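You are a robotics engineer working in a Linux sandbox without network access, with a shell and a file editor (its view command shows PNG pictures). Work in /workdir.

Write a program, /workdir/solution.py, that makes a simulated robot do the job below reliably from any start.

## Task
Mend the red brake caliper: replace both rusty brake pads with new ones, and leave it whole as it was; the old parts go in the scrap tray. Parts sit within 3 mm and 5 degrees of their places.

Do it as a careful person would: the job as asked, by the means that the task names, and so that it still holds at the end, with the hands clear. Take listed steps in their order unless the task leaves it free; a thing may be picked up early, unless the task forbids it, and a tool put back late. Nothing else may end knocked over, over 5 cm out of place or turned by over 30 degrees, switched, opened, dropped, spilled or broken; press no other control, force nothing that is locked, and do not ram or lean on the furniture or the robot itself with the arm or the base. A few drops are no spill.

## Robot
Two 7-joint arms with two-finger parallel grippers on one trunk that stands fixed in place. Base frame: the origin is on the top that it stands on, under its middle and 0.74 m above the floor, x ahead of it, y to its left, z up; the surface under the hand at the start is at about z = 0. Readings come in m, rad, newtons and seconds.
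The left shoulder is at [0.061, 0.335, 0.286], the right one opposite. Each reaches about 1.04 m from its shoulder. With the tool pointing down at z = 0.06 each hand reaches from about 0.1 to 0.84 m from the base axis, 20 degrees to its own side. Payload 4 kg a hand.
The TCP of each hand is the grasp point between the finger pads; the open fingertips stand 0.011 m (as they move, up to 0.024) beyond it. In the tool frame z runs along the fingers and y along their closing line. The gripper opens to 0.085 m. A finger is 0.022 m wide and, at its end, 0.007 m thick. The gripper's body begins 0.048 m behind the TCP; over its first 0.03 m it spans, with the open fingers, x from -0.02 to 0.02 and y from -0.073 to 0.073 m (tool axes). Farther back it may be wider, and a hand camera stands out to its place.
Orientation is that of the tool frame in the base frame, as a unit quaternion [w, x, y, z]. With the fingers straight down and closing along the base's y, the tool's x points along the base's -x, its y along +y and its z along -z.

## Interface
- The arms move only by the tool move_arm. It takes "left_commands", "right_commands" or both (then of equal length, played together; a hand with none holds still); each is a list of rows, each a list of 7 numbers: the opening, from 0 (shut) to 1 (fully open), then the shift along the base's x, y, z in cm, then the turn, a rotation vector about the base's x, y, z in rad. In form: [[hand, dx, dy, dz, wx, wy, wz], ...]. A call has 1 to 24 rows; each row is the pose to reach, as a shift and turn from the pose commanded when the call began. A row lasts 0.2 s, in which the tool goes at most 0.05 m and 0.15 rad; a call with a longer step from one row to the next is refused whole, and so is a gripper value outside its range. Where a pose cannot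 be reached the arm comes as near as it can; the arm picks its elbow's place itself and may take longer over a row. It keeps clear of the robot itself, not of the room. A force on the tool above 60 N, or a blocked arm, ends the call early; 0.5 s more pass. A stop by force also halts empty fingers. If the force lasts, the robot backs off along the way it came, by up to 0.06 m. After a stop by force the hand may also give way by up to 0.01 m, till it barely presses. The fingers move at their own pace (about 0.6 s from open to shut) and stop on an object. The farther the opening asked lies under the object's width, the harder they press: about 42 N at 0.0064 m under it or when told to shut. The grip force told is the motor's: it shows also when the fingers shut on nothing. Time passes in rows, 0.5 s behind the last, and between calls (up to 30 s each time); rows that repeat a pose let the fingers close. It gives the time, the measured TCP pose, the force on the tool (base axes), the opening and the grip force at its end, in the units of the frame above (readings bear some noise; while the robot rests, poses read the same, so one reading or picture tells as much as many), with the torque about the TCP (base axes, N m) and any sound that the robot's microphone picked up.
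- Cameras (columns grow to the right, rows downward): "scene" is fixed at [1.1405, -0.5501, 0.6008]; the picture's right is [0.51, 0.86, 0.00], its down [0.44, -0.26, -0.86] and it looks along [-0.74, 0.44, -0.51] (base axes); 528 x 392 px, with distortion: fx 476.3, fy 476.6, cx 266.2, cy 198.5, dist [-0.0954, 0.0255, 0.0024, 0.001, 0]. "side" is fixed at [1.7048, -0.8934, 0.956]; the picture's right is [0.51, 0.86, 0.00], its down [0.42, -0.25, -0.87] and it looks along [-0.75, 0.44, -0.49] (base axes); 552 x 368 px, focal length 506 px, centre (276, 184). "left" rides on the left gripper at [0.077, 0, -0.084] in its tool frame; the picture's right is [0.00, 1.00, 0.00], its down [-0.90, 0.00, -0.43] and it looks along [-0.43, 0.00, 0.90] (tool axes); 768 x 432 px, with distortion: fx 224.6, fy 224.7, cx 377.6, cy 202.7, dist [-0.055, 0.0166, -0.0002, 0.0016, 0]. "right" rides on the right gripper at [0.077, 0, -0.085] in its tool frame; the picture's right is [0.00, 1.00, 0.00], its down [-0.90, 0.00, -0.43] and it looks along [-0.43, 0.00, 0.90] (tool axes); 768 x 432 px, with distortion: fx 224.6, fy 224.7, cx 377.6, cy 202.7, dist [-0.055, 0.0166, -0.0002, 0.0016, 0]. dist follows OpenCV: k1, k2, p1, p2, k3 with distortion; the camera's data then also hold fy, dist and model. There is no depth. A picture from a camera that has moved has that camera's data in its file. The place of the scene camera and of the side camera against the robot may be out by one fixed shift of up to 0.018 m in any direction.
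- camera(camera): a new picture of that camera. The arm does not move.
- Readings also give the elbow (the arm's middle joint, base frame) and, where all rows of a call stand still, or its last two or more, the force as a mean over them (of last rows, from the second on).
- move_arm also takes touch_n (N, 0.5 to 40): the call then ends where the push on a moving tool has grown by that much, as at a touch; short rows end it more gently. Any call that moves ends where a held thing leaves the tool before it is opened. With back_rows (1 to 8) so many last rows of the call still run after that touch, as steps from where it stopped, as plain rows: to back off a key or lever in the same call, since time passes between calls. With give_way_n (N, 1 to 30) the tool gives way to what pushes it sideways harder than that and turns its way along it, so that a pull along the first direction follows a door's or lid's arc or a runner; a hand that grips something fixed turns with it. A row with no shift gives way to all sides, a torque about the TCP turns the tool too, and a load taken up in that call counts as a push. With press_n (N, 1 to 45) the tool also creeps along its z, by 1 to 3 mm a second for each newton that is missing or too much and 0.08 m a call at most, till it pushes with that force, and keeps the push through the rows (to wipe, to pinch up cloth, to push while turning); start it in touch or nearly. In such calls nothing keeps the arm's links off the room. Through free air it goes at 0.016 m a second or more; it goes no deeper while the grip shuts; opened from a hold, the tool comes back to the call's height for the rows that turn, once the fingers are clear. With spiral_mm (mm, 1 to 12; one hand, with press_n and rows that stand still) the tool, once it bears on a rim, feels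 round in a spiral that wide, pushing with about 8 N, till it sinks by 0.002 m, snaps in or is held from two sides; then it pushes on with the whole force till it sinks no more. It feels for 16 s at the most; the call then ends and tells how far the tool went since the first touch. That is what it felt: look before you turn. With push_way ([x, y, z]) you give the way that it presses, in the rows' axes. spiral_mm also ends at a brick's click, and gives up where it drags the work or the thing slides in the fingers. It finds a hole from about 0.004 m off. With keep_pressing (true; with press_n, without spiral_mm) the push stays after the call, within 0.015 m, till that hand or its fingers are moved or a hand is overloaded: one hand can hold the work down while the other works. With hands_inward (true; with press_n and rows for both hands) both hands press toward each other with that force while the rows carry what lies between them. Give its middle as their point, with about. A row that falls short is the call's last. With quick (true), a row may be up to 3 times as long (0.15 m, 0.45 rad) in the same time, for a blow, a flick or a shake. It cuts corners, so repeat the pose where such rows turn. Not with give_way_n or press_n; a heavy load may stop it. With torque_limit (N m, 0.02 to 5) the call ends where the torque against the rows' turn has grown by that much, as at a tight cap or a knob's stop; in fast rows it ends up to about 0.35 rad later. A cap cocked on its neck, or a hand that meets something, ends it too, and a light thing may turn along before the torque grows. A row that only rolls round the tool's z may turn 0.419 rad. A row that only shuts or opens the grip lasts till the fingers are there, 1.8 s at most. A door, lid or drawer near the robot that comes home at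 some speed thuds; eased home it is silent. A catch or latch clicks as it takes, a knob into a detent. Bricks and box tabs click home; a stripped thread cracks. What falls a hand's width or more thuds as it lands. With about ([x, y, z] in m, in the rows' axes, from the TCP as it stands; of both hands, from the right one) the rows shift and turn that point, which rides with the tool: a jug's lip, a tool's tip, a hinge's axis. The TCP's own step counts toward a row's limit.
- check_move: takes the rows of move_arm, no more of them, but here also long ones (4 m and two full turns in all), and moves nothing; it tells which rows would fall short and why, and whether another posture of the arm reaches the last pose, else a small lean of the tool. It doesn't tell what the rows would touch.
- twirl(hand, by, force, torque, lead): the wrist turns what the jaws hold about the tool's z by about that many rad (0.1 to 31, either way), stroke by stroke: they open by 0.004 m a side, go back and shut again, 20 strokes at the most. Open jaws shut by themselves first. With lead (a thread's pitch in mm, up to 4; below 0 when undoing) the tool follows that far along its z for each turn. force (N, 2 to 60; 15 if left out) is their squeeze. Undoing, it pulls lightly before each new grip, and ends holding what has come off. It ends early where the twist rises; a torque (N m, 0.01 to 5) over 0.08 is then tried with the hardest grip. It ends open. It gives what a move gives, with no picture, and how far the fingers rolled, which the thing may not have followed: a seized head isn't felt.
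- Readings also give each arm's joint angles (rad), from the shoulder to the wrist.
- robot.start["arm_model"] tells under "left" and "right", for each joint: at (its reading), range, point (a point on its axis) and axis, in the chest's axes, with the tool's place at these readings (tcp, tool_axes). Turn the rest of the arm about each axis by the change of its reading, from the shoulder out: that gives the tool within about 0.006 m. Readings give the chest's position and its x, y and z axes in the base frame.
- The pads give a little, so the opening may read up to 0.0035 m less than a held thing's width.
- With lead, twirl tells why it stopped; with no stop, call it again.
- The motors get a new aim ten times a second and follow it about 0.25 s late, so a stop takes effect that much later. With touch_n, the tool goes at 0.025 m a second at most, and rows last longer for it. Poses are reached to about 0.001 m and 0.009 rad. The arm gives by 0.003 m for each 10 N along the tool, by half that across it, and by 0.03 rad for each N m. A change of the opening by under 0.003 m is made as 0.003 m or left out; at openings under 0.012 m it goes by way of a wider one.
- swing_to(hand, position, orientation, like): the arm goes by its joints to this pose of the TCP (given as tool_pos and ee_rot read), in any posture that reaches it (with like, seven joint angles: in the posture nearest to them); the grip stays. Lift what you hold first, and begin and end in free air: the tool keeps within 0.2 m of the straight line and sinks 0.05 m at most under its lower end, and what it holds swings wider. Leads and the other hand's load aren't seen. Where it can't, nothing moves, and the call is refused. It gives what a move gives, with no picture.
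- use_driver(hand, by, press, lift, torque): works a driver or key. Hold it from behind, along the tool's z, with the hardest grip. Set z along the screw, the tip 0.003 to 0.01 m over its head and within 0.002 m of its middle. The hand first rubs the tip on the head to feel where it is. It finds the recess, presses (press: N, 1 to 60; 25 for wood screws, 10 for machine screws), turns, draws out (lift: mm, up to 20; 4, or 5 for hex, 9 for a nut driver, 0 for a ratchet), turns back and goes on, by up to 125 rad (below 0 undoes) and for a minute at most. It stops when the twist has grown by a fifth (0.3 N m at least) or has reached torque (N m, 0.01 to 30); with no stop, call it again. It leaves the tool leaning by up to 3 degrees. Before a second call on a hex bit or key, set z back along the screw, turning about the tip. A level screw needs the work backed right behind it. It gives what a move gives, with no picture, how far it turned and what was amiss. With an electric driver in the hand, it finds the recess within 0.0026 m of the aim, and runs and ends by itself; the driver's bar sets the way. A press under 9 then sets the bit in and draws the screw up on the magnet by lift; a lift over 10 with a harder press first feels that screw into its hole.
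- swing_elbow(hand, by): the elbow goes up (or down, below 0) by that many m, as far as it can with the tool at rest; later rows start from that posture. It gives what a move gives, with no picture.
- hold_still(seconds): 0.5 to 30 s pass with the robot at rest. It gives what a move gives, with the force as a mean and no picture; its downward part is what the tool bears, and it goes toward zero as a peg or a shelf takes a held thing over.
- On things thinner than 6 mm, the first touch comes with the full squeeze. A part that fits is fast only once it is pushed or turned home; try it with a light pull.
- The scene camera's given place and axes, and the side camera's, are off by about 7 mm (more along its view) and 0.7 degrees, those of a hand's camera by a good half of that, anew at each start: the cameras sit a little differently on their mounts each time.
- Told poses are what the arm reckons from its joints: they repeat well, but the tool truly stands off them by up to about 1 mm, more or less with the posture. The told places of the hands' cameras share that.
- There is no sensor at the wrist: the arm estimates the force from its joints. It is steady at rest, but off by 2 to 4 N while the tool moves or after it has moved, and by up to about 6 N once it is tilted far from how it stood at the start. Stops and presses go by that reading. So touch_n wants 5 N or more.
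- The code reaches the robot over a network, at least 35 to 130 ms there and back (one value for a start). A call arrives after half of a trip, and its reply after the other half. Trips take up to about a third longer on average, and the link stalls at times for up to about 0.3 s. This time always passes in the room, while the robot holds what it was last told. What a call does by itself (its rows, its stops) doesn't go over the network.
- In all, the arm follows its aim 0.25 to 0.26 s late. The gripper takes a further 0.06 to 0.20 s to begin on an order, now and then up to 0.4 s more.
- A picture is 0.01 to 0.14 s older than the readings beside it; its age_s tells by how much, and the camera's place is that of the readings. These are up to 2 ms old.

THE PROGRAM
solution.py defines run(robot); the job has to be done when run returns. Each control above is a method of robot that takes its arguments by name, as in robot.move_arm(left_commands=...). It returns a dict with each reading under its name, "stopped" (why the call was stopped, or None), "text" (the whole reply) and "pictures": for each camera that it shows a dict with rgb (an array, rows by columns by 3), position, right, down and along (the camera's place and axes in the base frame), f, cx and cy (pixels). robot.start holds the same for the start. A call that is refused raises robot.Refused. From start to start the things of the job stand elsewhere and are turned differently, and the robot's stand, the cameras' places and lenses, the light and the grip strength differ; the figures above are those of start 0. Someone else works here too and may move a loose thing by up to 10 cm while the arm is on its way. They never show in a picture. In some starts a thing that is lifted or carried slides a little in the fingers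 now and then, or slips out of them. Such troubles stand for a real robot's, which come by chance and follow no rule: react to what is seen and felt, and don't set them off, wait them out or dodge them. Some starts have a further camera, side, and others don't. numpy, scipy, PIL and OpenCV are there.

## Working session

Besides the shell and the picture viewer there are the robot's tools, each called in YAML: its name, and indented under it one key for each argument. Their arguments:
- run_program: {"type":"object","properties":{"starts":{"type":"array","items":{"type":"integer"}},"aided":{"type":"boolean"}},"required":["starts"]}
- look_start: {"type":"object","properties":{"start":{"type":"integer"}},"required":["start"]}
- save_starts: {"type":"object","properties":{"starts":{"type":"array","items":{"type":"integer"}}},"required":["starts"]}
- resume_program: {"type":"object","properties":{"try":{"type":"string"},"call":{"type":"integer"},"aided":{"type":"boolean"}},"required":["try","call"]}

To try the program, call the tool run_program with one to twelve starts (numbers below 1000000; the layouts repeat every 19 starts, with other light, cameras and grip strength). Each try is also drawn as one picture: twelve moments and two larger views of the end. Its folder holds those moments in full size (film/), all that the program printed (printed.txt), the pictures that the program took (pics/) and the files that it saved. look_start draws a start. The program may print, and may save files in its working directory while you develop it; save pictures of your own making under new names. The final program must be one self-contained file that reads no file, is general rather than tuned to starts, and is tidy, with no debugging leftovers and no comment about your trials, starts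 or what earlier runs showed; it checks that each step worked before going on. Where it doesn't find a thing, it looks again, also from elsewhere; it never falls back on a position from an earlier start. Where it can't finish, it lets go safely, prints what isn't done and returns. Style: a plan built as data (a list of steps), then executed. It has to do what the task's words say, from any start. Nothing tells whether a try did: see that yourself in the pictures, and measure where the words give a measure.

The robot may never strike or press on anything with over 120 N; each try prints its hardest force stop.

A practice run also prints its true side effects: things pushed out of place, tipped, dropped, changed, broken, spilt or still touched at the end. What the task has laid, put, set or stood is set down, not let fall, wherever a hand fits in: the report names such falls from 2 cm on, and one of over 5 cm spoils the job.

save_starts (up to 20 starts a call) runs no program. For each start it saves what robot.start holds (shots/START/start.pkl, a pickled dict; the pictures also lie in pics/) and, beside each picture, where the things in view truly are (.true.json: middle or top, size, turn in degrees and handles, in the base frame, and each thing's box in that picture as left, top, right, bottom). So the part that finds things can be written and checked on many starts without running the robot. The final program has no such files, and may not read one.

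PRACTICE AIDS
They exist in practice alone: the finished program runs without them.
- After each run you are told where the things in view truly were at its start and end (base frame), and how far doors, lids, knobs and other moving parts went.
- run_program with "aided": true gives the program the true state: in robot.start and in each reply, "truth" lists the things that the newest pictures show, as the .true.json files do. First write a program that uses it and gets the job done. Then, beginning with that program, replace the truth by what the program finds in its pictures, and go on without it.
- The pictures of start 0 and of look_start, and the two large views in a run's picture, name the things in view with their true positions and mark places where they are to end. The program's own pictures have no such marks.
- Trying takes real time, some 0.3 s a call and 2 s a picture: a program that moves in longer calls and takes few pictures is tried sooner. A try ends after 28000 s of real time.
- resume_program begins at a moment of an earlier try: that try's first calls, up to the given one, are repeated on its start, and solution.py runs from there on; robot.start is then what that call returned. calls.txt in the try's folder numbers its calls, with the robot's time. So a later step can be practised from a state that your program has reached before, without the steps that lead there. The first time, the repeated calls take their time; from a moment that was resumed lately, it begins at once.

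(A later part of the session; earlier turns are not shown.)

```bash
cd /workdir && cat src/c_vision.py
```

```text
# --------------------------------------------------------------------------------------- vision

# Redness, blueness and brightness (logarithms, against the bench's wood): middle and tolerance.
PALETTE = {
    "wood": ((0, 0, 0), (0.09, 0.14, 1.2)),
    "red": ((0.85, 0.2, -0.7), (0.5, 0.35, 1.6)),
    "blue": ((-0.7, 0.9, -0.6), (0.45, 0.45, 1.4)),
    "rust": ((0.2, 0.08, -0.75), (0.18, 0.14, 0.9)),
    "gold": ((0.05, -0.55, -0.2), (0.3, 0.36, 1.8)),
    "slate": ((-0.3, 0.4, -0.6), (0.12, 0.13, 1.0)),
    "steel": ((-0.2, 0.29, 0.15), (0.14, 0.17, 1.3)),
    "pale": ((-0.2, 0.27, 0.25), (0.12, 0.15, 0.7)),
    "dark": ((-0.17, 0.26, -1.1), (0.16, 0.18, 1.0)),
}
UNEXPLAINED = 0.4

# How far a thing may shift along and turn about each axis in a fit.
FLAT = np.array([1, 1, 0, 0, 0, 0.02])
FREE = np.array([1, 1, 1, 0.02, 0.02, 0.02])
SLACK = np.array([0.5, 0.5, 0.5, 0.004, 0.004, 0.004])
ALONG = np.array([1, 0, 0, 0, 0, 0])


def tones(rgb):
    red, green, blue = np.moveaxis(np.log(np.maximum(rgb, 0) + 6), -1, 0)
    return np.stack([red - green, blue - green, green], -1)


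def likeness(tone, colour):
    middle, tolerance = np.float32(PALETTE[colour])
    return 1 / (1 + (((tone - middle) / tolerance) ** 2).sum(-1) ** 2)


def cast(things, origin, rays):
    """For each ray, the colour of the first solid that it meets and how many ray lengths away."""
    colour, depth = np.full(len(rays), "", "U8"), np.full(len(rays), np.inf)
    for thing in things:
        start, ways = apply(inv(thing.pose), origin), rays @ thing.pose[:3, :3]
        near = np.flatnonzero(norm(np.cross(ways, thing.middle - start), axis=1) < thing.radius * norm(ways, axis=1))
        for solid in thing.solids if len(near) else ():
            slope = ways[near] @ solid.planes[:, :3].T + 1e-12
            reach = -(solid.planes[:, :3] @ start + solid.planes[:, 3]) / slope
            enter = np.where(slope < 0, reach, -np.inf).max(1)
            hit = (0 < enter) & (enter < np.where(slope > 0, reach, np.inf).min(1)) & (enter < depth[near])
            colour[near[hit]], depth[near[hit]] = solid.colour, enter[hit]
    return colour, depth


class View:
    """One picture without its distortion, with the pose of the camera that took it."""

    def __init__(self, picture, hand=None):
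        self.focal = np.array([picture["f"], picture.get("fy", picture["f"])])
        self.centre = np.array([picture["cx"], picture["cy"]])
        self.size = np.array(picture["rgb"].shape[1::-1])
        matrix = np.vstack([np.c_[np.diag(self.focal), self.centre], [0, 0, 1]])
        maps = cv2.initUndistortRectifyMap(matrix, np.array(picture.get("dist", np.zeros(5)), float), None, matrix,
                                           self.size.tolist(), cv2.CV_32F)
        self.rgb = cv2.remap(picture["rgb"], *maps, cv2.INTER_CUBIC, borderMode=cv2.BORDER_REPLICATE).astype(np.float32)
        axes = Rotation.from_matrix(np.c_[picture["right"], picture["down"], picture["along"]]).as_matrix()
        self.pose = frame(axes, 1000 * np.array(picture["position"]))
        self.fingers = [Thing("hand", hand_shape(hand.width), hand.pose)] if hand else []
        self.tones = tones(cv2.GaussianBlur(self.rgb, (0, 0), 0.6))

    def wood(self):
        """The tone of the bench: the commonest among the warm ones."""
        tone = self.tones[::4, ::4].reshape(-1, 3)
        tone = tone[(tone[:, 0] < 0.45) & (tone[:, 1] > -0.6) & (tone[:, 2] > 4)]
        warmth = tone[:, 0] - tone[:, 1]
        wood = np.median(tone[warmth > np.percentile(warmth, 85)], 0)
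        for _ in range(3):
            wood = np.median(tone[likeness(tone - wood, "wood") > 0.5], 0)
        return wood

    def project(self, points):
        """The pixels of points, and their depths."""
        local = apply(inv(self.pose), points)
        return local[..., :2] / np.maximum(local[..., 2:], 1) * self.focal + self.centre, local[..., 2]

    def shows(self, pixels, border=0):
        return np.all((pixels >= border) & (pixels <= self.size - 1 - border), -1)

    def rays(self, pixels):
        return np.c_[(pixels - self.centre) / self.focal, np.ones(len(pixels))] @ self.pose[:3, :3].T

    def cast(self, things, pixels):
        return cast([*things, *self.fingers], self.pose[:3, 3], self.rays(pixels))

    def outline(self, thing, others):
        """Points on the thing's visible borders: their places, pixels, outward normals and colours."""
        found = []
        for solid in thing.solids:
            points = apply(thing.pose, solid.points)
            pixels, depth = self.project(points)
            if not solid.crisp or depth.min() < 20:
                continue
            first = cv2.convexHull(pixels.astype(np.float32), returnPoints=False).ravel()
            second = np.roll(first, -1)
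            ways = pixels[second] - pixels[first]
            marks = np.r_[0, np.cumsum(norm(ways, axis=1))]
            spots = np.arange(1, marks[-1], max(2, marks[-1] / 150))
            edge = np.searchsorted(marks, spots) - 1
            share = ((spots - marks[edge]) / np.diff(marks)[edge])[:, None]
            found.append((points[first[edge]] * (1 - share) + points[second[edge]] * share,
                          ways[edge, ::-1] * [1, -1] / np.diff(marks)[edge, None], np.full(len(edge), solid.colour, "U8")))
        if not found:
            return (), (), (), ()
        points, normals, own = map(np.concatenate, zip(*found))
        pixels, depth = self.project(points)
        probes = pixels + np.array([-2, -0.4, 0.6, 2.5])[:, None, None] * normals
        colour, far = (a.reshape(4, -1) for a in self.cast([thing, *others], probes.reshape(-1, 2)))
        keep = (self.shows(pixels, 8) & (colour[:2] == own).all(0) & (far[1] > depth - 12)
                & ((colour[2:] != own) & (colour[2:] != "hand") & (far[2:] > depth - 3)).all(0))
        return points[keep], pixels[keep], normals[keep], own[keep]

    def edges(self, pixels, normals, colours, reach):
        """How far along each normal the nearest edge lies that has the colour inside, and how clear it is."""
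        steps = np.arange(-reach - 1, reach + 1.01, 0.5)
        line = pixels[:, None] + normals[:, None] * steps[:, None]
        profile = sum(cv2.remap(self.rgb, (line + side * normals[:, None, ::-1] * [-1, 1]).astype(np.float32), None,
                                cv2.INTER_CUBIC) for side in (-1, 0, 1)) / 3
        change = norm(profile[:, 2:] - profile[:, :-2], axis=2)
        before, here, after = change[:, :-2], change[:, 1:-1], change[:, 2:]
        tone = cv2.remap(self.tones, line.astype(np.float32), None, cv2.INTER_LINEAR)
        own = sum(likeness(tone, colour) * (colours == colour)[:, None] for colour in set(colours))
        merit = (np.minimum(here, 40) * (here >= np.maximum(before, after)) * (own[:, :-4] > own[:, 4:] - 0.1)
                 * np.exp(-1.4 * (steps[2:-2] / reach) ** 2))
        best = np.arange(len(pixels)), merit.argmax(1)
        before, here, after = before[best], here[best], after[best]
        return (steps[2:-2][best[1]] + 0.25 * (before - after) / np.minimum(before - 2 * here + after, -1e-6),
                np.minimum(here / 25, 1) * (merit[best] > 3))


def refine(thing, views, others, pivot, spread, lens_spread=(0,) * 6, reaches=(4, 3, 2, 2)):
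    """Moves the thing till its outline lies on the pictures' edges.

    It may shift along and turn about the pivot's axes by about spread; with lens_spread, the camera
    moves on its mount too. Gives the share of the outline that lies on edges, and the camera's move.
    """
    scale, total = np.r_[spread, lens_spread].astype(float), np.zeros(12)
    start, cameras, fit = thing.pose, [view.pose for view in views], 0
    for reach in reaches:
        rows = []
        for view in views:
            points, pixels, normals, colours = view.outline(thing, others)
            if len(points):
                seen, held = apply(inv(view.pose), points), apply(inv(pivot), points)
                slope = normals * view.focal / seen[:, 2:]
                slope = np.c_[slope, -(slope * seen[:, :2]).sum(1) / seen[:, 2]]
                turned = slope @ view.pose[:3, :3].T @ pivot[:3, :3]
                rows.append(np.c_[turned, np.cross(held, turned), -slope, -np.cross(seen, slope),
                                  np.transpose(view.edges(pixels, normals, colours, reach))])
        if not rows:
            break
        rows = np.vstack(rows)
        slopes, offsets, trust, step = rows[:, :12] * scale, rows[:, 12], rows[:, 13], np.zeros(12)
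        for _ in range(8):
            weights = trust / (1 + ((offsets - slopes @ step) / max(0.7, reach / 3)) ** 2) ** 2
            step = np.linalg.solve(slopes.T * weights @ slopes + np.eye(12), slopes.T * weights @ offsets - total)
        total += step
        fit = np.mean(trust * (np.abs(offsets - slopes @ step) < 1))
        thing.pose = pivot @ nudge((total * scale)[:6]) @ inv(pivot) @ start
        for view, camera in zip(views, cameras):
            view.pose = camera @ nudge((total * scale)[6:])
    return fit, nudge((total * scale)[6:])


def best_fit(thing, views, others, starts, spread, axes=np.eye(3), reaches=(6, 4, 3, 2)):
    """Refines the thing from each of the starts, leaves it at the best result and gives that one's fit."""
    results = []
    for start in starts:
        thing.pose = start
        results.append((refine(thing, views, others, frame(axes, thing.centre), spread, reaches=reaches)[0], thing.pose))
    fit, thing.pose = max(results, key=lambda result: result[0])
    return fit


class Evidence:
    """How much better a thing at some pose explains one view than the scene without it does."""

    def __init__(self, view, thing, others, places, margin, is_bare):
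        self.view = view
        points, normals, colours, self.area = thing.skin
        coloured = np.isin(colours, list(PALETTE))
        self.points, self.normals = points[coloured], normals[coloured]
        self.matt = ~np.isin(colours[coloured], ("steel", "gold"))
        names, self.colours = np.unique(colours[coloured], return_inverse=True)
        pixels, depth = view.project(places)
        pad = (thing.radius + margin) * 1.4 * view.focal / np.maximum(depth, 30)[:, None]
        self.low = np.clip((pixels - pad).min(0), 0, view.size - 2).astype(int)
        high = np.clip((pixels + pad).max(0), self.low + 1, view.size).astype(int)
        self.stride = int(np.sqrt(np.prod(high - self.low) / 90000)) + 1
        grid = np.stack(np.meshgrid(*map(np.arange, self.low, high, [self.stride] * 2)), -1)
        tone, pixels = view.tones[grid[..., 1], grid[..., 0]], grid.reshape(-1, 2)
        expected, depth = view.cast(others, pixels)
        rays, origin = view.rays(pixels), view.pose[:3, 3]
        bench = -origin[2] / np.minimum(rays[:, 2], -1e-3)
        if is_bare:
            expected[(expected == "") & is_bare(origin + rays * bench[:, None])] = "wood"
        expected, self.depth = expected.reshape(grid.shape[:2]), np.minimum(depth, bench).reshape(grid.shape[:2])
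        explained = np.float32(np.where(np.isin(expected, list(PALETTE)) | (not is_bare), UNEXPLAINED, 1))
        for colour in set(expected.ravel()) & set(PALETTE):
            near = cv2.dilate(np.uint8(expected == colour), np.ones((5, 5) if self.stride == 1 else (3, 3))) > 0
            explained[near] = np.maximum(likeness(tone[near], colour), explained[near])
        self.match = np.array([likeness(tone, name) for name in names])
        self.gain = self.match - explained
        self.surprise = self.gain[list(names).index(thing.solids[0].colour)]

    def hints(self, count):
        """Points of the known scene in front of which the thing's main colour shows unexpectedly."""
        weights = np.maximum(cv2.blur(self.surprise, (2, 2)) - 0.15, 0).ravel().astype(float) ** 2
        if not weights.any():
            return np.zeros((0, 3))
        row, column = np.unravel_index(np.searchsorted(np.cumsum(weights) / weights.sum(), (np.arange(count) + 0.5) / count),
                                       self.depth.shape)
        rays = self.view.rays(np.c_[column, row] * self.stride + self.low)
        return self.view.pose[:3, 3] + rays * self.depth[row, column, None]

    def weigh(self, poses):
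        """For each pose, in pixels: the gain, the area of the right colour, and the area in sight.

        Shiny faces count only where they look up; elsewhere they mirror the bench.
        """
        relative = (inv(self.view.pose) @ poses).astype(np.float32)
        seen = apply(relative, self.points)
        facing = -np.einsum("nij,nij->ni", seen, self.normals @ np.swapaxes(relative[:, :3, :3], 1, 2))
        depth = np.maximum(seen[..., 2], 20)
        cells = np.rint((seen[..., :2] / depth[..., None] * self.view.focal + self.view.centre - self.low) / self.stride)
        column, row = np.moveaxis(np.clip(cells, 0, np.array(self.depth.shape[::-1]) - 1).astype(int), -1, 0)
        visible = (column == cells[..., 0]) & (row == cells[..., 1]) & (depth < self.depth[row, column] + 3)
        visible &= self.matt | (poses[:, 2, :3] @ self.normals.T > 0.3)
        area = np.maximum(facing, 0) * visible * self.area * self.view.focal.prod() / depth ** 3
        return np.stack([(area * self.gain[self.colours, row, column]).sum(1),
                         (area * self.match[self.colours, row, column]).sum(1), area.sum(1)], -1)


def search(thing, views, others, guesses, axes, spread, is_bare=None):
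    """Moves the thing to the pose near one of the guesses that explains the views best.

    It may shift along and turn about the axes by about spread. Gives the gain for each pixel that the
    thing covers, and the share of those that have the right colour.
    """
    guesses, random = np.array(guesses), np.random.default_rng(0)
    places = apply(guesses, thing.middle[None])[:, 0]
    evidence = [Evidence(view, thing, others, places, 3 * max(spread[:3]), is_bare) for view in views]

    def weigh(poses):
        batches = np.array_split(poses, len(poses) // 1000 + 1)
        return np.vstack([sum((e.weigh(batch) for e in evidence), np.zeros((len(batch), 3))) for batch in batches])

    best = guesses[np.argsort(-weigh(guesses)[:, 0])[:24]]
    for round_ in range(12 if np.any(spread) else 0):
        tries = max(30, 160 // len(best))
        steps = random.normal(size=(len(best), tries, 2, 3)) * np.reshape(spread, (2, 3)) * 0.78 ** round_ @ axes.T
        steps[:, 0] = 0
        turns = Rotation.from_rotvec(steps[:, :, 1].reshape(-1, 3)).as_matrix().reshape(len(best), tries, 3, 3)
        poses = np.repeat(best[:, None], tries, 1)
        poses[..., :3, :3] = turns @ poses[..., :3, :3]
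        poses[..., :3, 3] += steps[:, :, 0] + (best[:, None, :3, :3] - poses[..., :3, :3]) @ thing.middle
        gains = weigh(poses.reshape(-1, 4, 4))[:, 0].reshape(len(best), tries)
        order = np.argsort(-gains.max(1))[:max(2, int(len(best) * 0.75))]
        best = poses[order, gains.argmax(1)[order]]
    thing.pose = best[0]
    gain, match, area = weigh(best[:1])[0]
    return gain / (area + 30), match / (area + 30)
```

```bash
cd /workdir && cat src/d_arm.py src/e_bench.py
```

```text
# ------------------------------------------------------------------------------------------ arm

class Hand:
    """One arm, moved to absolute poses. Its postures are reckoned with the elbow straight up."""

    WIDE = 85

    def __init__(self, robot, side):
        self.robot, self.side = robot, side
        model = robot.start["arm_model"][side]
        chest = frame(np.transpose(robot.start["chest axes"]), 1000 * np.array(robot.start["chest position"]))
        joints = apply(chest, 1000 * np.array(model["point"] + [model["tcp"]]))
        self.shoulder = np.r_[joints[0, :2], joints[1, 2]]
        self.links = norm(np.diff([self.shoulder, *joints[[3, 5, 7]]], axis=0), axis=1)
        sense = np.sign(model["axis"][0][2])
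        self.senses = np.array([sense, 1, -sense, 1, -sense, 1, -sense])
        self.limits = np.array(model["range"])
        self.heard, self.troubles = "", []
        self.note(robot.start)
        self.aim, self.opening = self.pose, min(self.width, self.WIDE)
        self.mount = inv(self.pose) @ View(robot.start["pictures"][side]).pose

    def note(self, reply):
        w, x, y, z = reply[self.side + "_ee_rot"]
        self.pose = frame(Rotation.from_quat([x, y, z, w]).as_matrix(), 1000 * np.array(reply[self.side + "_tool_pos"]))
        self.width = 1000 * reply[self.side + "_width"]
        self.force, self.elbow = np.array(reply[self.side + "_force"]), 1000 * np.array(reply[self.side + "_elbow"])
        self.angles = np.array(reply[self.side + "_joint angles"]) * self.senses
        self.stopped, self.text = reply["stopped"], reply["text"]
        self.heard += "".join(line for line in self.text.splitlines() if line.startswith("heard"))

    def picture(self):
        return self.robot.camera(camera=self.side)["pictures"][self.side]

    def posture(self, poses):
        """The joint angles for one pose or a stack of them, mirrored to be alike for both arms."""
        upper, fore, hand = self.links
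        wrist = poses[..., :3, 3] - hand * poses[..., :3, 2] - self.shoulder
        span = np.clip(norm(wrist, axis=-1), upper - fore + 1, upper + fore)
        swing = np.arctan2(wrist[..., 1], wrist[..., 0])
        bend = np.arccos(np.clip((span ** 2 - upper ** 2 - fore ** 2) / (2 * upper * fore), -1, 1))
        lean = (np.arctan2(norm(wrist[..., :2], axis=-1), wrist[..., 2])
                - np.arctan2(fore * np.sin(bend), upper + fore * np.cos(bend)))
        forearm = Rotation.from_euler("ZY", np.c_[swing.ravel(), (lean + bend).ravel()]).inv().as_matrix()
        rest = forearm.reshape(*swing.shape, 3, 3) @ poses[..., :3, :3]
        roll = np.arctan2(rest[..., 1, 2], rest[..., 0, 2])
        over = np.abs(roll) > np.pi / 2
        pitch = np.arccos(np.clip(rest[..., 2, 2], -1, 1)) * np.where(over, -1, 1)
        spin = np.arctan2(-rest[..., 2, 1], rest[..., 2, 0])
        return np.stack([swing, lean, 0 * lean, bend, wrap(roll + over * np.pi), pitch, wrap(spin + over * np.pi)], -1)

    def pose_at(self, angles):
        swing, lean, _, bend, roll, pitch, spin = np.degrees(angles)
        upper, fore, hand = self.links
        return (shift(*self.shoulder) @ turn("z", swing) @ turn("y", lean) @ shift(z=upper) @ turn("y", bend)
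                @ shift(z=fore) @ turn("z", roll) @ turn("y", pitch) @ turn("z", spin + 180) @ shift(z=hand))

    def strain(self, poses):
        """A cost that grows toward the joints' ends and where things went wrong; infinite out of reach."""
        angles = self.posture(poses)
        room = np.minimum(angles - self.limits[:, 0], self.limits[:, 1] - angles) - [0, 0.2, 0, 0, 0, 0.1, 0.12]
        room[..., 0] = 1.85 - np.abs(angles[..., 0] - 0.22 * np.sign(self.shoulder[1]))
        room[..., 3] = np.minimum(angles[..., 3] - 0.25, self.limits[3, 1] - 0.05 - angles[..., 3])
        cost = (np.clip(1 - room / [0.6, 0.3, 0.3, 0.2, 0.3, 0.3, 0.5], 0, 1) ** 2).sum(-1)
        for trouble in self.troubles:
            cost = cost + np.maximum(1.5 - norm((poses - trouble) * [2, 2, 2, 0.015], axis=(-2, -1)), 0)
        return np.where(room.min(-1) > 0, cost, np.inf)

    def is_wound(self):
        """Whether the wrist has turned over or the elbow has sunk to the side."""
        swing, lean = np.degrees(self.posture(self.pose)[:2])
        elbow = self.shoulder + apply(turn("z", swing) @ turn("y", lean), (0, 0, self.links[0]))
        return abs(self.angles[4]) > 2.1 or norm(elbow - self.elbow) > 220

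    def sweep(self, goal):
        """The poses on the way to the goal as the joints turn evenly. The wrist passes straight only unrolled."""
        start, end = self.posture(self.aim), self.posture(goal)
        if abs(start[5]) > 0.3 and abs(self.angles[4] - start[4]) > np.pi / 2:
            start[4:] = start[4] - np.pi * np.sign(start[4]), -start[5], start[6] + np.pi
        start[6] += 2 * np.pi * np.round((self.angles[4] + self.angles[6] - start[4] - start[6]) / (2 * np.pi))
        stations = np.linspace(start, end, 4)
        if start[5] * end[5] < 0:
            stations[1:3, 4:6] = (0, start[5]), (0, end[5])
        legs = [np.linspace(a, b, int(norm((b - a) * [25, 25, 0, 20, 10, 12, 9])) + 1, endpoint=False)
                for a, b in zip(stations, stations[1:])]
        return [*map(self.pose_at, np.vstack(legs)), goal]

    def play(self, poses, **options):
        """Runs one row to each pose and tells whether that went without a stop."""
        for first in range(0, len(poses), 20):
            part = poses[first:first + 20]
            rows = [[self.opening / self.WIDE, *(gap(self.aim, pose) / [10, 10, 10, 1, 1, 1]).tolist()] for pose in part]
            self.note(self.robot.move_arm(**{self.side + "_commands": rows}, **options))
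            self.aim = self.pose if self.stopped or "out of reach" in self.text else part[-1]
            if self.aim is not part[-1]:
                return False
        return True

    def move(self, *goals, pace=35, **options):
        """Goes straight from goal to goal, by at most pace a row."""
        rows = []
        for start, goal in zip((self.aim, *goals), goals):
            step = gap(start, goal)
            count = int(np.ceil(max(norm(step[:3]) / pace, norm(step[3:]) / 0.13)))
            rows += [blend(start, goal, k / count) for k in range(1, count + 1)]
        return self.play(rows or [self.aim], **options)

    def settle(self, goal):
        """In free air, takes out what is left of the miss."""
        for _ in range(3):
            miss = gap(self.pose, goal)
            if norm(miss[:3]) < 0.6 and norm(miss[3:]) < 0.008:
                break
            self.aim = self.pose
            self.move(goal)

    def jaws(self, opening):
        self.opening = float(np.clip(opening, 0, self.WIDE))
        self.play([self.aim])

    def straighten(self):
        """Turns the hand about the wrist till it is nearly in line with the forearm, without letting it sink."""
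        self.aim, wrist = self.pose, apply(self.pose, (0, 0, -self.links[2]))
        bend = Rotation.align_vectors([wrist - self.elbow], [self.pose[:3, 2]])[0].as_rotvec()
        poses = [shift(*wrist) @ nudge([0, 0, 0, *bend * share]) @ shift(*-wrist) @ self.pose for share in (0.2, 0.4, 0.6, 0.8)]
        self.move(*(raised(pose, max(0, self.pose[2, 3] - pose[2, 3])) for pose in poses))

    def swing(self, goal):
        """Goes to the goal by the joints, ending with the elbow up; tells whether it could."""
        x, y, z, w = Rotation.from_matrix(goal[:3, :3]).as_quat().tolist()
        try:
            self.note(self.robot.swing_to(hand=self.side, position=(goal[:3, 3] / 1000).tolist(), orientation=[w, x, y, z],
                                          like=(self.posture(goal) * self.senses).tolist()))
        except self.robot.Refused:
            return False
        self.aim = self.pose
        return not self.stopped


# ---------------------------------------------------------------------------------------- bench

class Bench:
    """What stands where.

    Whatever is neither bare wood nor a known thing counts as a hill. Amid the wood it has upright
    sides, and is the higher the broader it is.
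    """

    CELL, HALF, HILL = 5, 1100, 290

    def __init__(self, body, things):
        self.body, self.things = body, [body, *things]
        line = np.arange(-self.HALF, self.HALF, self.CELL, float)
        self.grid = np.stack(np.meshgrid(line, line, [0], indexing="ij"), -1)[:, :, 0]
        self.wood = self.bare = self.free = np.zeros(self.grid.shape[:2], bool)
        self.hills = np.full(self.free.shape, self.HILL)

    def cells(self, points):
        cells = np.clip(np.rint((points[..., :2] + self.HALF) / self.CELL), 0, len(self.grid) - 1).astype(int)
        return cells[..., 0], cells[..., 1]

    def others(self, *things):
        return [thing for thing in self.things if thing.pose is not None and thing not in things]

    def is_bare(self, points):
        return self.bare[self.cells(points)]

    def distance(self, mask):
        """For each cell of the mask, how far it is to the nearest cell outside it."""
        return cv2.distanceTransform(mask.astype(np.uint8), cv2.DIST_L2, 5) * self.CELL

    def cover(self, groups):
        """The cells within the convex outlines of groups of points."""
        mask = np.zeros(self.free.shape, np.uint8)
        for points in filter(len, groups):
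            cv2.fillConvexPoly(mask, cv2.convexHull(np.ascontiguousarray(np.int32(self.cells(points)[::-1]).T)), 1)
        return mask > 0

    def footprints(self, things):
        return self.cover(apply(thing.pose, thing.corners) for thing in things)

    def paint(self, view, colour, height=0):
        """Where on a level plane the view shows the colour; not a number where it shows nothing."""
        plane = self.grid + [0, 0, height]
        pixels, depth = view.project(plane)
        near = view.shows(pixels) & (depth > 0) & (norm(plane - view.pose[:3, 3], axis=-1) < 3 * view.pose[2, 3])
        column, row = np.rint(pixels[near]).astype(int).T
        painted = np.full(self.free.shape, np.nan, np.float32)
        painted[near] = likeness(view.tones[row, column], colour)
        return painted

    def widen(self, mask, things):
        """The mask with the footprints of the things, and without small gaps."""
        mask = mask | (self.distance(~self.footprints(things)) < 15)
        return cv2.morphologyEx(np.uint8(mask), cv2.MORPH_CLOSE, np.ones((5, 5))) > 0

    def learn(self, views):
        """Takes as bare the wood that the views show and that under known things; around the robot it is free, too."""
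        for view in views:
            wood = cv2.morphologyEx(np.uint8(self.paint(view, "wood") > 0.5), cv2.MORPH_OPEN, np.ones((3, 3)))
            self.wood = self.wood | (wood > 0)
        self.bare = self.widen(self.bare | self.wood, self.others(self.body))
        self.free = self.widen(self.bare, [self.body])
        gaps = self.distance(~self.free & self.cover([self.grid[self.wood]]))
        walls = np.minimum(20 * gaps, 4 * cv2.dilate(gaps, np.ones((25, 25))))
        self.hills = np.minimum(np.maximum(walls, 2.5 * self.distance(~self.free)), self.HILL)

    def patches(self, thing, marks, count=3):
        """Poses at which the thing's footprint covers a patch of marks that has none around it."""
        middle, half, merits = len(self.grid) // 2, thing.corners[:, :2].max(0), []
        near = self.grid[middle - 30:middle + 31, middle - 30:middle + 31]
        for yaw in range(0, 180, 10):
            beyond = (np.abs(apply(turn("z", -yaw), near)[..., :2]) - half).max(-1)
            inside, around = beyond < -5, (beyond > 10) & (beyond < 30)
            merits.append(cv2.filter2D(np.float32(marks), -1, inside / inside.sum() - 2 * around / around.sum()))
        yaws, merit = 10 * np.argmax(merits, 0), np.max(merits, 0)
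        for _ in range(count):
            cell = np.unravel_index(merit.argmax(), merit.shape)
            merit[norm(self.grid - self.grid[cell], axis=-1) < 100] = -np.inf
            yield shift(*self.grid[cell]) @ turn("z", yaws[cell])

    def clearance(self, points, things, margins=0, hilly=True, far=40):
        """How far each point is from the bench and, less its margin, from the things; negative inside them."""
        flat = points.reshape(-1, 3)
        room = np.full(len(flat), float(far))
        for thing in things:
            local = apply(inv(thing.pose), flat)
            near = np.flatnonzero(np.all((local > thing.corners.min(0) - far) & (local < thing.corners.max(0) + far), 1))
            for solid in thing.solids if len(near) else ():
                room[near] = np.minimum(room[near], (local[near] @ solid.planes[:, :3].T + solid.planes[:, 3]).max(1))
        return np.minimum(room.reshape(points.shape[:-1]) - margins, points[..., 2] - hilly * self.hills[self.cells(points)])

    def landing(self, part, pose, fall):
        """Where the part comes to rest if it sinks straight down from about that pose, or None if not so soon."""
        poses = raised(pose, np.arange(-fall, 10, 0.25))
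        free = self.clearance(apply(poses, part.hull), self.others(part), hilly=False).min(1) > -0.1
        return poses[np.flatnonzero(~free)[-1] + 1] if free[-1] and not free.all() else None

    def spots(self, part, rest, near, shoulder):
        """Poses within reach in which the part would rest well clear of everything, and a cost for each."""
        openness, reach = self.distance(self.free), norm(self.grid[..., :2] - shoulder[:2], axis=-1)
        room = np.minimum(openness - 25, self.distance(~self.footprints(self.others(part))))
        own_side = np.abs(self.grid[..., 1] - shoulder[1]) < 480
        places = self.grid[::4, ::4][((room > 30) & (reach < 900) & own_side)[::4, ::4]]
        ways = np.linspace(places, near, 16)[:12]
        costs = (norm(ways[0, :, :2] - near[:2], axis=1) / 150 + np.maximum(reach[self.cells(places)] - 780, 0) / 80
                 + np.maximum(130 - openness[self.cells(ways)].min(0), 0) / 50)
        best = np.argsort(costs)[:600]
        turns = np.array([turn("z", yaw) @ rest @ twin for yaw in range(0, 360, 15) for twin in part.TWINS])
        poses = (np.array([shift(*place) for place in places[best]]).reshape(-1, 1, 4, 4) @ turns).reshape(-1, 4, 4)
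        least = room[self.cells(apply(poses, part.hull))].min(1)
        costs = np.repeat(costs[best], len(turns)) + np.clip(50 - least, 0, None) / 20
        return poses[least > 18], costs[least > 18]


# ---------------------------------------------------------------------------------------- parts

# The tool's pose in the part's frame, the part's width there, the opening to come with, how far the
# hand may stay above that pose, a cost, and whether the part can be put into the caliper like that.
Grip = namedtuple("Grip", "pose width opening rise cost exact")

# The way into a seat as offsets from it, the height from which on the part has entered, the force that
# then takes it home, the height and the sound that tell so, and how many catches a grip on it bears.
Entry = namedtuple("Entry", "way entered force landed sound tries")

# Where to try next, across the seat, when a part catches.
TRIMS = (0, 0), (0, 0), (0, 1.5), (0, -1.5), (-1.2, 0), (1.2, 0), (-0.6, 2.8), (-0.6, -2.8)


def reach_for(point, lean, yaw, depth):
    """A tool pose that comes down on the point, which ends up depth beyond its centre point."""
    return shift(*point) @ lean @ turn("z", yaw) @ DOWN @ shift(z=-depth)


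class Part(Thing):
    """A loose thing with its ways to be held and to lie, the handiest one first.

    TWINS are the turns that leave it looking the same, LEANS are the turns from which it falls into the
    handiest way, and MERIT is how well it has to match the pictures.
    """

    TWINS, LEANS, MERIT = (np.eye(4),), (), 0.8

    def __init__(self, name, solids, grips, lies):
        super().__init__(name, solids)
        self.seat, self.trims, self.been = None, itertools.cycle(TRIMS), []
        self.grips = [grip._replace(pose=twin @ grip.pose) for grip in grips for twin in self.TWINS]
        self.rests, self.leans = [*map(self.on_bench, lies)], [*map(self.on_bench, self.LEANS)]
        self.hull = np.vstack([self.skin[0][::8], self.corners[ConvexHull(self.corners).vertices]])

    def on_bench(self, lie):
        return shift(*-apply(lie, self.middle)[:2], -apply(lie, self.corners)[:, 2].min()) @ lie

    def bench_grips(self, rests, tilt):
        """The grips that clear the bench in one of the rests and lean no more than tilt, each also as it sits then."""
        for rest, twin, grip in itertools.product(rests, self.TWINS, self.grips):
            tool = rest @ twin @ grip.pose
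            rise = max(1.5 - apply(tool, hand_points(grip.width))[:, 2].min(), 0)
            if rise < grip.rise + 1 and -tool[2, 2] > np.cos(np.radians(tilt)):
                yield grip, grip._replace(pose=inv(rest @ twin) @ raised(tool, rise))

    def way_out(self):
        """The shift that frees the part before it can be lifted."""
        return np.eye(4)

    def is_at(self, pose, millimetres, degrees):
        return any(norm(apply(pose @ twin, self.middle) - self.centre) < millimetres
                   and norm(gap(pose @ twin, self.pose)[3:]) < np.radians(degrees) for twin in self.TWINS)

    def is_seated(self):
        return self.is_at(self.seat, 2.2, 4.5)

    def targets(self):
        """The ways to bring the part to its seat, each as the poses to pass, and their costs; best is as it sat."""
        return [[self.seat @ twin] for twin in self.TWINS], 5 * np.arange(len(self.TWINS))

    def fittings(self):
        """The poses in the caliper that the part may have if it is near where it is believed to be."""
        return [self.seat] if norm(self.seat[:2, 3] - self.pose[:2, 3]) < 30 else []

    def doubles(self):
        """The poses in which the part would look much the same as it does now."""
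        return [self.pose]

    def toppled(self):
        """The part turned about its middle onto each of its rests, with the degrees it takes, nearest first."""
        results = []
        for twin, rest in itertools.product(self.TWINS, self.rests):
            up = self.pose[:3, :3] @ (twin @ inv(rest))[:3, 2]
            axis, angle = np.cross(up, [0, 0, 1]), np.arccos(np.clip(up[2], -1, 1))
            tilt = nudge([0, 0, 0, *axis / (norm(axis) + 1e-9) * angle])
            results.append((shift(*self.centre) @ tilt @ shift(*-self.centre) @ self.pose, np.degrees(angle)))
        return sorted(results, key=lambda result: result[1])


class Pad(Part):
    """It enters clear of the caliper's bosses, and then slides down along them."""

    MERIT = 0.55
    ENTRY = Entry([(4, 0, 72), (4, 0, 52), (-0.4, 0, 52)], 24, 18, 7, "", 1)

    def __init__(self, name, colour, thickness):
        faces, edges = (thickness, thickness + 11, 3), (76, Hand.WIDE, 13)
        grips = [Grip(reach_for((thickness / 2, 0, 40), turn("x", lean), yaw, 17), *faces, abs(lean) / 20, True)
                 for lean in (0, -5, 5, -12, 12) for yaw in (90, -90)]
        grips += [Grip(reach_for((width / 2, side * y, z), turn("x", -side * lean), yaw, depth), width, width + 11, 3, cost, False)
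                  for y, z, width, depth, cost, leans in ((22, 28, thickness, 12, 2, (45, 90, 135)), (27, 57, 5, 18, 3, range(-45, 91, 22)),
                                                          (27, 10, thickness, 17, 3, range(68, 181, 22)))
                  for side in SIDES for lean in leans for yaw in (90, -90)]
        grips += [Grip(reach_for((4, 0, 34), turn("y", lean), yaw, 7), *edges, 1.5, False)
                  for lean in (0, -20, 20, -45, 45, -65, 65, -90, 90, -115, 115, -135, 135) for yaw in (0, 180)]
        super().__init__(name, pad_shape(colour, thickness), grips, [np.eye(4), turn("y", 90), turn("y", -90)])


class Clip(Part):
    TWINS = np.eye(4), turn("z", 180)
    ENTRY = Entry([(-1.5, 0, 30), (-1.5, 0, 19), (0, 0, 19)], 12, 40, 12, "snap", len(TRIMS))

    def __init__(self, name):
        grips = [Grip(reach_for((0, 0, 8), turn("y", -lean), yaw, 19), 20, 27, 12, cost + (yaw != 0), lean < 40)
                 for lean, cost in ((30, 0), (20, 0.8), (45, 0.4), (0, 1), (65, 2), (90, 2), (120, 2)) for yaw in (0, 180)]
        grips += [Grip(reach_for((0, 0, -8), turn("y", -lean), yaw, 12), 72, 82, 12, 3, False) for lean in range(0, 181, 30) for yaw in (0, 180)]
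        grips += [Grip(reach_for((0, y, z), turn("x", lean), yaw, 17), width, width + 12, 3, 3.5, False)
                  for y, z, width, leans in ((0, 9, 6, range(-60, 61, 30)), (-27, -7, 2, range(30, 181, 30))) for lean in leans for yaw in (90, -90)]
        super().__init__(name, clip_shape(), grips, [turn("y", 90)])


class Spring(Part):
    TWINS, LEANS, MERIT = (np.eye(4), turn("z", 180)), (turn("y", 35), turn("y", 55)), 1.1
    ENTRY = Entry([(0, 0, 30), (0, 0, 12)], 0, 0, 1.8, "", len(TRIMS))

    def __init__(self, name):
        grips = [Grip(reach_for((0, 0, 16), turn("z", yaw) @ turn("y", lean), 0, 18), 14, 26, 3, abs(lean) / 20 + yaw / 180, abs(lean) < 30)
                 for yaw in (0, 90) for lean in (0, -20, 20, -45, 45)]
        grips += [Grip(reach_for((0, 0, 8), turn("y", lean), yaw, 12), 71, 83, 5, 2.5, False) for lean in range(0, 181, 15) for yaw in (0, 180)]
        grips += [Grip(reach_for((0, 24, 7.5), turn("x", lean), yaw, 17), 16, 28, 3, 3.5, False) for lean in range(-210, 31, 30) for yaw in (90, -90)]
        super().__init__(name, spring_shape(), grips, [np.eye(4), turn("y", 180), turn("y", 143.3)])

    def doubles(self):
        return [self.pose @ shift(z=7) @ turn("z", yaw) @ turn("y", tilt) @ shift(z=-7) for yaw in (0, 90) for tilt in (0, 180)]


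class Pin(Part):
    """Being round, it is always reckoned as turned so that its y axis is level."""

    ROLLS = 0, -12, 12, -22, 22, -30, 30

    def __init__(self, name):
        grips = [grip._replace(cost=grip.cost + cost, rise=7) for station, cost in ((3, 0), (14, 0.6)) for grip in self.grips_at(station, 6, (0,))]
        grips += [grip._replace(cost=grip.cost / 2 + 1.5 + abs(station - 15) / 30, opening=width + 8, rise=7, exact=False)
                  for station, width in ((45, 11), (23, 6), (0, 6), (-20, 6), (-38, 6))
                  for grip in self.grips_at(station, width, (0, -24, 24, -45, 45), (0, -18, 18, -38, 38), 18)]
        super().__init__(name, pin_shape(), grips, [turn("y", -PIN_SLOPE)])
        self.pushed_from = np.inf

    @staticmethod
    def grips_at(station, width, rolls=ROLLS, pitches=(0, -15, 15), depth=17):
        return [Grip(reach_for((station, 0, 0), turn("x", roll) @ turn("y", pitch), yaw, depth), width, width + 15, 0,
                     abs(roll) / 20 + abs(pitch) / 15 + (yaw == 0) / 4, True)
                for roll in rolls for pitch in pitches for yaw in (180, 0)]

    def unroll(self, up=(0, 0, 1)):
        _, y, z = np.array(up) @ self.pose[:3, :3]
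        self.pose = self.pose @ turn("x", np.degrees(np.arctan2(-y, z)))

    def stand_out(self):
        """How far the pin stands out of its seat, or None if it is not in that hole."""
        pose = inv(self.seat) @ self.pose
        return pose[0, 3] if pose[0, 3] < 88 and norm(pose[1:3, 3]) < 6 and pose[0, 0] > 0.99 else None

    def way_out(self):
        depth, *aside = apply(inv(self.seat) @ self.pose, (-52, 0, 0))
        return shift(*self.pose[:3, 0] * (43 - depth)) if 0 < depth < 39 and norm(aside) < 6 else np.eye(4)

    def stroke(self, start, end, swing, roll=0):
        """The poses that the pin passes when it is worked along its hole."""
        return [self.seat @ shift(out) @ turn("x", roll + angle) for out in (start, end) for angle in (0, -swing, swing)]

    def targets(self):
        return [self.stroke(97, 50, 14, roll) for roll in self.ROLLS], np.abs(self.ROLLS) / 20

    def fittings(self):
        out = self.stand_out()
        return [] if out is None else [self.seat @ shift(near) for near in range(0, 88, 2)]

    def is_at(self, pose, millimetres, degrees):
        return norm(pose[:3, 3] - self.pose[:3, 3]) < millimetres and pose[:3, 0] @ self.pose[:3, 0] > np.cos(np.radians(degrees))

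    def is_seated(self):
        return self.is_at(self.seat, 1.5, 4.5)

    def doubles(self):
        self.unroll()
        return [self.pose @ shift(slide) @ turn("z", yaw) for slide in range(-60, 61, 5) for yaw in (0, 180)]

    def toppled(self):
        self.unroll()
        return super().toppled()


@cache
def hand_points(opening):
    """Points on the fingers, the camera and the wrist, in the tool's frame."""
    solids = hand_shape(opening)
    wrist = [Solid("hand", box((35, 100), both(25), (-112, -68))), Solid("hand", lathe(2, (0, 0), (-80, 42), (-140, 50), (-330, 50))),
             Solid("hand", lathe(2, (0, 0), (-135, 70), (-185, 70)))]
    return np.vstack([*(solid.points for solid in solids + wrist), surface(solids[1::2], 5)[0],
                      surface(solids[::2], 12)[0], surface(wrist, 28)[0]])
```

```bash
cd /workdir && cat src/f_worker.py
```

```text
# --------------------------------------------------------------------------------------- worker

Choice = namedtuple("Choice", "grip goal cost")


def back(poses):
    return poses @ shift(z=-25)


def hover(poses):
    """Where the tool waits before it comes to a pose, and after it has left it."""
    return raised(back(poses), 45)


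class Worker:
    """The working arm and its camera, with the looks and moves that all steps are made of."""

    def __init__(self, hand, bench):
        self.hand, self.bench = hand, bench
        self.lens, self.wood = np.eye(4), None
        self.held = self.grip = None

    # Moving

    def room(self, poses, opening, *ignored, load=False, roughly=False):
        """How far the hand, and perhaps its load, stay from everything at each pose; the wrist wants a margin."""
        points = hand_points(round(opening))[::12 if roughly else 1]
        if load and self.held:
            points = np.vstack([points, apply(inv(self.grip.pose), self.held.hull)])
        margins = np.clip(-40 - points[:, 2], 0, 120) / 10
        return self.bench.clearance(apply(poses, points), self.bench.others(self.held, *ignored), margins).min(-1)

    def expect(self, went=True, otherwise="the arm was stopped"):
        """Checks that a move went through and that the load is still there."""
        if self.held:
            self.held.pose = self.hand.pose @ inv(self.grip.pose)
            if not self.is_holding():
                raise Mishap(f"the {self.held.name} slipped out of the fingers")
        if not went:
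            raise Mishap(otherwise)

    def is_holding(self):
        return abs(self.hand.width - self.grip.width) < 3.5 and "left the tool" not in self.hand.text

    def route(self, goal):
        """A way to the goal that rises over whatever stands between."""
        path = np.array(self.hand.sweep(goal))
        lifts, tight = np.zeros(len(path)), np.arange(len(path))
        while len(tight) and lifts.max() < Bench.HILL:
            tight = tight[self.room(raised(path[tight], lifts[tight]), self.hand.width, self.bench.body, load=True) < 14]
            lifts[tight] += 12
        lifts = maximum_filter1d(lifts, 3)
        return *raised(path, np.minimum(np.maximum.accumulate(lifts), np.maximum.accumulate(lifts[::-1])[::-1])), goal

    def travel(self, goal):
        """Goes through free air and tells whether it got there; where the arm falls short, it tries on from there."""
        for _ in range(3):
            self.unwind()
            self.hand.move(*self.route(goal))
            self.expect(not self.hand.stopped)
            there = norm(gap(self.hand.pose, goal) * [1, 1, 1, 100, 100, 100]) < 8
            if there and not self.hand.is_wound():
                break
            self.hand.aim = self.hand.pose
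        return there

    def go(self, goal):
        if not self.travel(goal):
            self.shun(goal, "the arm cannot get there")

    def shun(self, pose, reason):
        """Has the next attempt prefer other poses than this one."""
        self.hand.troubles.append(pose)
        raise Mishap(reason)

    def feel(self, *goals, force=9, pace=5):
        """Moves gently and tells whether it got through. The force reading wavers, so a touch has to recur."""
        for goal in goals:
            for _ in range(4):
                start = self.hand.pose
                if self.hand.move(goal, pace=pace, touch_n=force):
                    break
                self.expect("out of reach" not in self.hand.text)
                if norm(gap(start, self.hand.pose)[:3]) < 4:
                    return False
                self.hand.move(blend(self.hand.pose, start, 2 / norm(gap(start, self.hand.pose)[:3])))
            else:
                return False
        self.expect()
        return True

    def unwind(self):
        """High over the bench, brings an arm that has wound itself up back to its usual posture."""
        hand = self.hand
        if hand.is_wound():
            hand.move(raised(hand.aim, max(0, 330 - hand.aim[2, 3])))
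            if not hand.swing(self.home()):
                hand.straighten()
                hand.swing(hand.pose)
            self.expect()

    def home(self):
        """A pose high over the bench, at a comfortable distance from the shoulder."""
        way = self.hand.pose[:2, 3] - self.hand.shoulder[:2]
        yaw = np.degrees(np.arctan2(way[1], way[0]))
        return shift(*self.hand.shoulder[:2], 350) @ turn("z", yaw) @ shift(420) @ turn("z", 180) @ DOWN

    # Looking

    def picture(self):
        view = View(self.hand.picture(), self.hand)
        self.wood = view.wood() if self.wood is None else self.wood
        view.tones -= self.wood
        view.pose = view.pose @ self.lens
        return view

    def viewpoints(self, target, distance, count, *ignored):
        """Tool poses from which the camera sees the target from so many sides."""
        sides = np.array(list(itertools.product(range(0, 360, 15), (65, 78, 52))))
        cameras = np.array([shift(*target) @ turn("z", azimuth) @ turn("y", elevation + 90) @ turn("z", 90) @ shift(z=-distance)
                            for azimuth, elevation in sides])
        poses = cameras @ inv(self.hand.mount)
        sight = target + (cameras[:, None, :3, 3] - target) * np.linspace(25 / distance, 1, 20)[:, None]
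        costs = (self.hand.strain(poses) + np.abs(sides[:, 1] - 65) / 30
                 + 0.15 * np.abs(self.hand.posture(poses) - self.hand.posture(self.hand.aim)).sum(1)
                 + 2 * (self.bench.clearance(sight, self.bench.others(self.held, *ignored)).min(1) < 0))
        costs[self.room(poses, self.hand.opening if not self.held else self.hand.width, load=True) < 15] = np.inf
        chosen = []
        while len(chosen) < count and np.isfinite(costs.min()):
            chosen.append(costs.argmin())
            apart = np.abs(wrap(np.radians(sides[:, 0] - sides[chosen[-1], 0])))
            costs = costs + np.where(apart < 0.3, np.inf, 5 * np.maximum(1 - apart / min(2 * np.pi / count, 1.6), 0))
        return sorted(poses[chosen], key=lambda pose: self.hand.posture(pose)[6])

    def look(self, target, distance, count, *ignored):
        """Pictures of the target from several sides, from farther off if the arm cannot come that near."""
        if not self.held:
            self.hand.opening = Hand.WIDE
        for stretch in (1, 1.25, 1.6, 0.8, 2.2):
            poses = self.viewpoints(target, distance * stretch, count, *ignored)
            if len(poses) >= min(count, 2):
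                break
        views = []
        for pose in poses:
            self.travel(pose)
            views.append(self.picture())
        return views

    # Handling

    def reachable(self, part, pose, grips):
        """Those of the grips that can be had on the part at a pose, each just clear of what it lies on."""
        tools = pose @ np.array([grip.pose for grip in grips]).reshape(-1, 4, 4)
        costs = [grip.cost for grip in grips] + self.hand.strain(tools) + self.hand.strain(hover(tools))
        for k in np.argsort(costs)[:np.isfinite(costs).sum()]:
            grip, tries = grips[k], raised(tools[k], np.arange(grips[k].rise + 1))
            rooms = np.minimum(self.room(tries, grip.width, part), self.room(tries, grip.opening, part))
            tool = tries[np.argmax(rooms >= min(rooms.max(), 0.9))]
            if rooms.max() > 0.3 and self.room(np.array([back(tool), hover(tool)]), grip.opening, part).min() > 2:
                yield grip._replace(pose=inv(pose) @ tool, cost=costs[k])

    def pair(self, part, grips, goals, costs=0, loosely=False, is_good=None):
        """The grip and the goal that strain the arm least and bump into nothing, or None.

        The grips come by rising cost, and each goal is a series of poses that the part has to pass.
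        Where it is set down loosely, the fingertips may touch a little before it does.
        """
        best, goals, costs = Choice(None, None, np.inf), np.array(goals), np.array(costs)
        for grip in grips if len(goals) else ():
            if grip.cost >= best.cost:
                break
            tools = raised(goals @ grip.pose, loosely * (grip.rise + 1))
            totals = grip.cost + costs + self.hand.strain(tools).max(1) + self.hand.strain(hover(tools[:, 0]))
            order = np.argsort(totals)[:(totals < best.cost).sum()]
            for k in order[self.room(tools[order, 0], grip.width, part, roughly=True) > 1][:400]:
                leaving = np.array([tools[k, 0], back(tools[k, 0]), hover(tools[k, 0])])
                if (self.room(leaving, grip.opening, part).min() > 1 and self.room(tools[k], grip.width, part).min() > 1
                        and (not is_good or is_good(goals[k, 0]))):
                    best = Choice(grip, goals[k, 0], totals[k])
                    break
        return best if best.grip else None

    def choose(self, part, grips, *goals):
        """Pairs a goal with a grip that can be had on the part where it is; in the hand, it keeps its grip."""
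        return self.pair(part, [self.grip] if self.held else self.reachable(part, part.pose, grips), *goals)

    def approach(self, pose):
        """Comes gently from above to a pose."""
        self.expect(self.hand.move(hover(pose)))
        if not self.feel(back(pose), pose @ shift(z=-2)):
            self.shun(pose, "the way down is blocked")
        self.hand.settle(pose)

    def grasp(self, part, grip):
        """Shuts the fingers on the part; on a flat one, with their tips down on the bench."""
        hand, pose = self.hand, part.pose @ grip.pose
        hand.opening = grip.opening
        self.go(hover(pose))
        hand.jaws(grip.opening)
        self.approach(pose)
        above = apply(pose, hand_points(round(grip.opening)))[:, 2].min()
        if above < 3:
            hand.move(raised(pose, -above - 0.5), pace=1.5, touch_n=6)
        hand.jaws(0)
        miss = gap(np.eye(4), inv(pose) @ hand.pose) * [1, 0, 1, 0, 1, 0]
        self.held, self.grip = part, grip._replace(pose=grip.pose @ nudge(miss), cost=0)
        if not self.is_holding():
            self.shun(pose, f"the fingers missed the {part.name}")

    def lift(self):
        freed = self.held.way_out() @ self.hand.aim
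        if not np.allclose(freed, self.hand.aim):
            self.feel(freed, force=25)
        goal = raised(self.hand.aim, 70)
        self.expect(self.feel(goal, force=15, pace=8) or self.hand.move(goal, pace=4), f"the {self.held.name} is stuck")

    def release(self):
        """Opens the fingers and takes them away."""
        self.hand.jaws(self.grip.opening)
        self.held = None
        self.expect(self.hand.move(back(self.hand.aim), hover(self.hand.aim), pace=10))

    def set_down(self, goal):
        """Lowers the load onto the bench or the tray till it touches."""
        pose = goal @ self.grip.pose
        if self.feel(raised(pose, self.grip.rise + 5)):
            self.feel(raised(pose, -10), force=6, pace=2.5)
        self.expect(self.hand.pose[2, 3] < pose[2, 3] + 30, "the way down is blocked")
        self.release()

    def twist(self, axis, distance, lead, swing):
        """Works the held pin along its hole, turning it to and fro; gives how far the hand got."""
        hand, sense = self.hand, np.sign(distance)
        hold, last, trim, done = inv(axis) @ hand.aim, np.zeros(4), np.zeros(2), [0]
        while done[-1] < abs(distance) - 0.3 and (len(done) < 8 or done[-1] > done[-7] + 1):
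            target = np.r_[sense * min(done[-1] + lead, abs(distance) + 2), trim, swing * (-1) ** len(done)]
            count = max(3, int(np.ceil(abs(target[3] - last[3]) / 7)))
            stroke = np.linspace(last, target, count + 1)[1:]
            self.expect(hand.play([axis @ shift(*row[:3]) @ turn("x", row[3]) @ hold for row in stroke]))
            reached = (inv(axis) @ hand.pose @ inv(hold))[:3, 3]
            last, trim = target, np.clip(trim - 0.3 * reached[1:], -3, 3)
            done.append(sense * reached[0])
        self.expect(hand.move(axis @ shift(sense * done[-1]) @ hold))
        return done[-1]

    def shove(self, axis, distance):
        """Pushes against the axis with shut fingers, a little harder each time, till nothing gives."""
        hand, start = self.hand, self.hand.pose
        hold, trim, done, lag = inv(axis) @ hand.aim, np.zeros(2), 0, 0
        while done < distance + 3:
            ahead = min(done + min(lag + 8, 18), distance + 12)
            self.expect(hand.move(axis @ shift(-ahead, *trim) @ hold, pace=4))
            reached = gap(start, hand.pose)[:3] @ axis[:3, :3]
            if -reached[0] < done + 0.7 and lag > 7:
                break
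            done, trim = -reached[0], np.clip(trim - 0.7 * reached[1:], -6, 6)
            lag = ahead - done
        self.expect(hand.move(axis @ shift(5 - done) @ hold))
```

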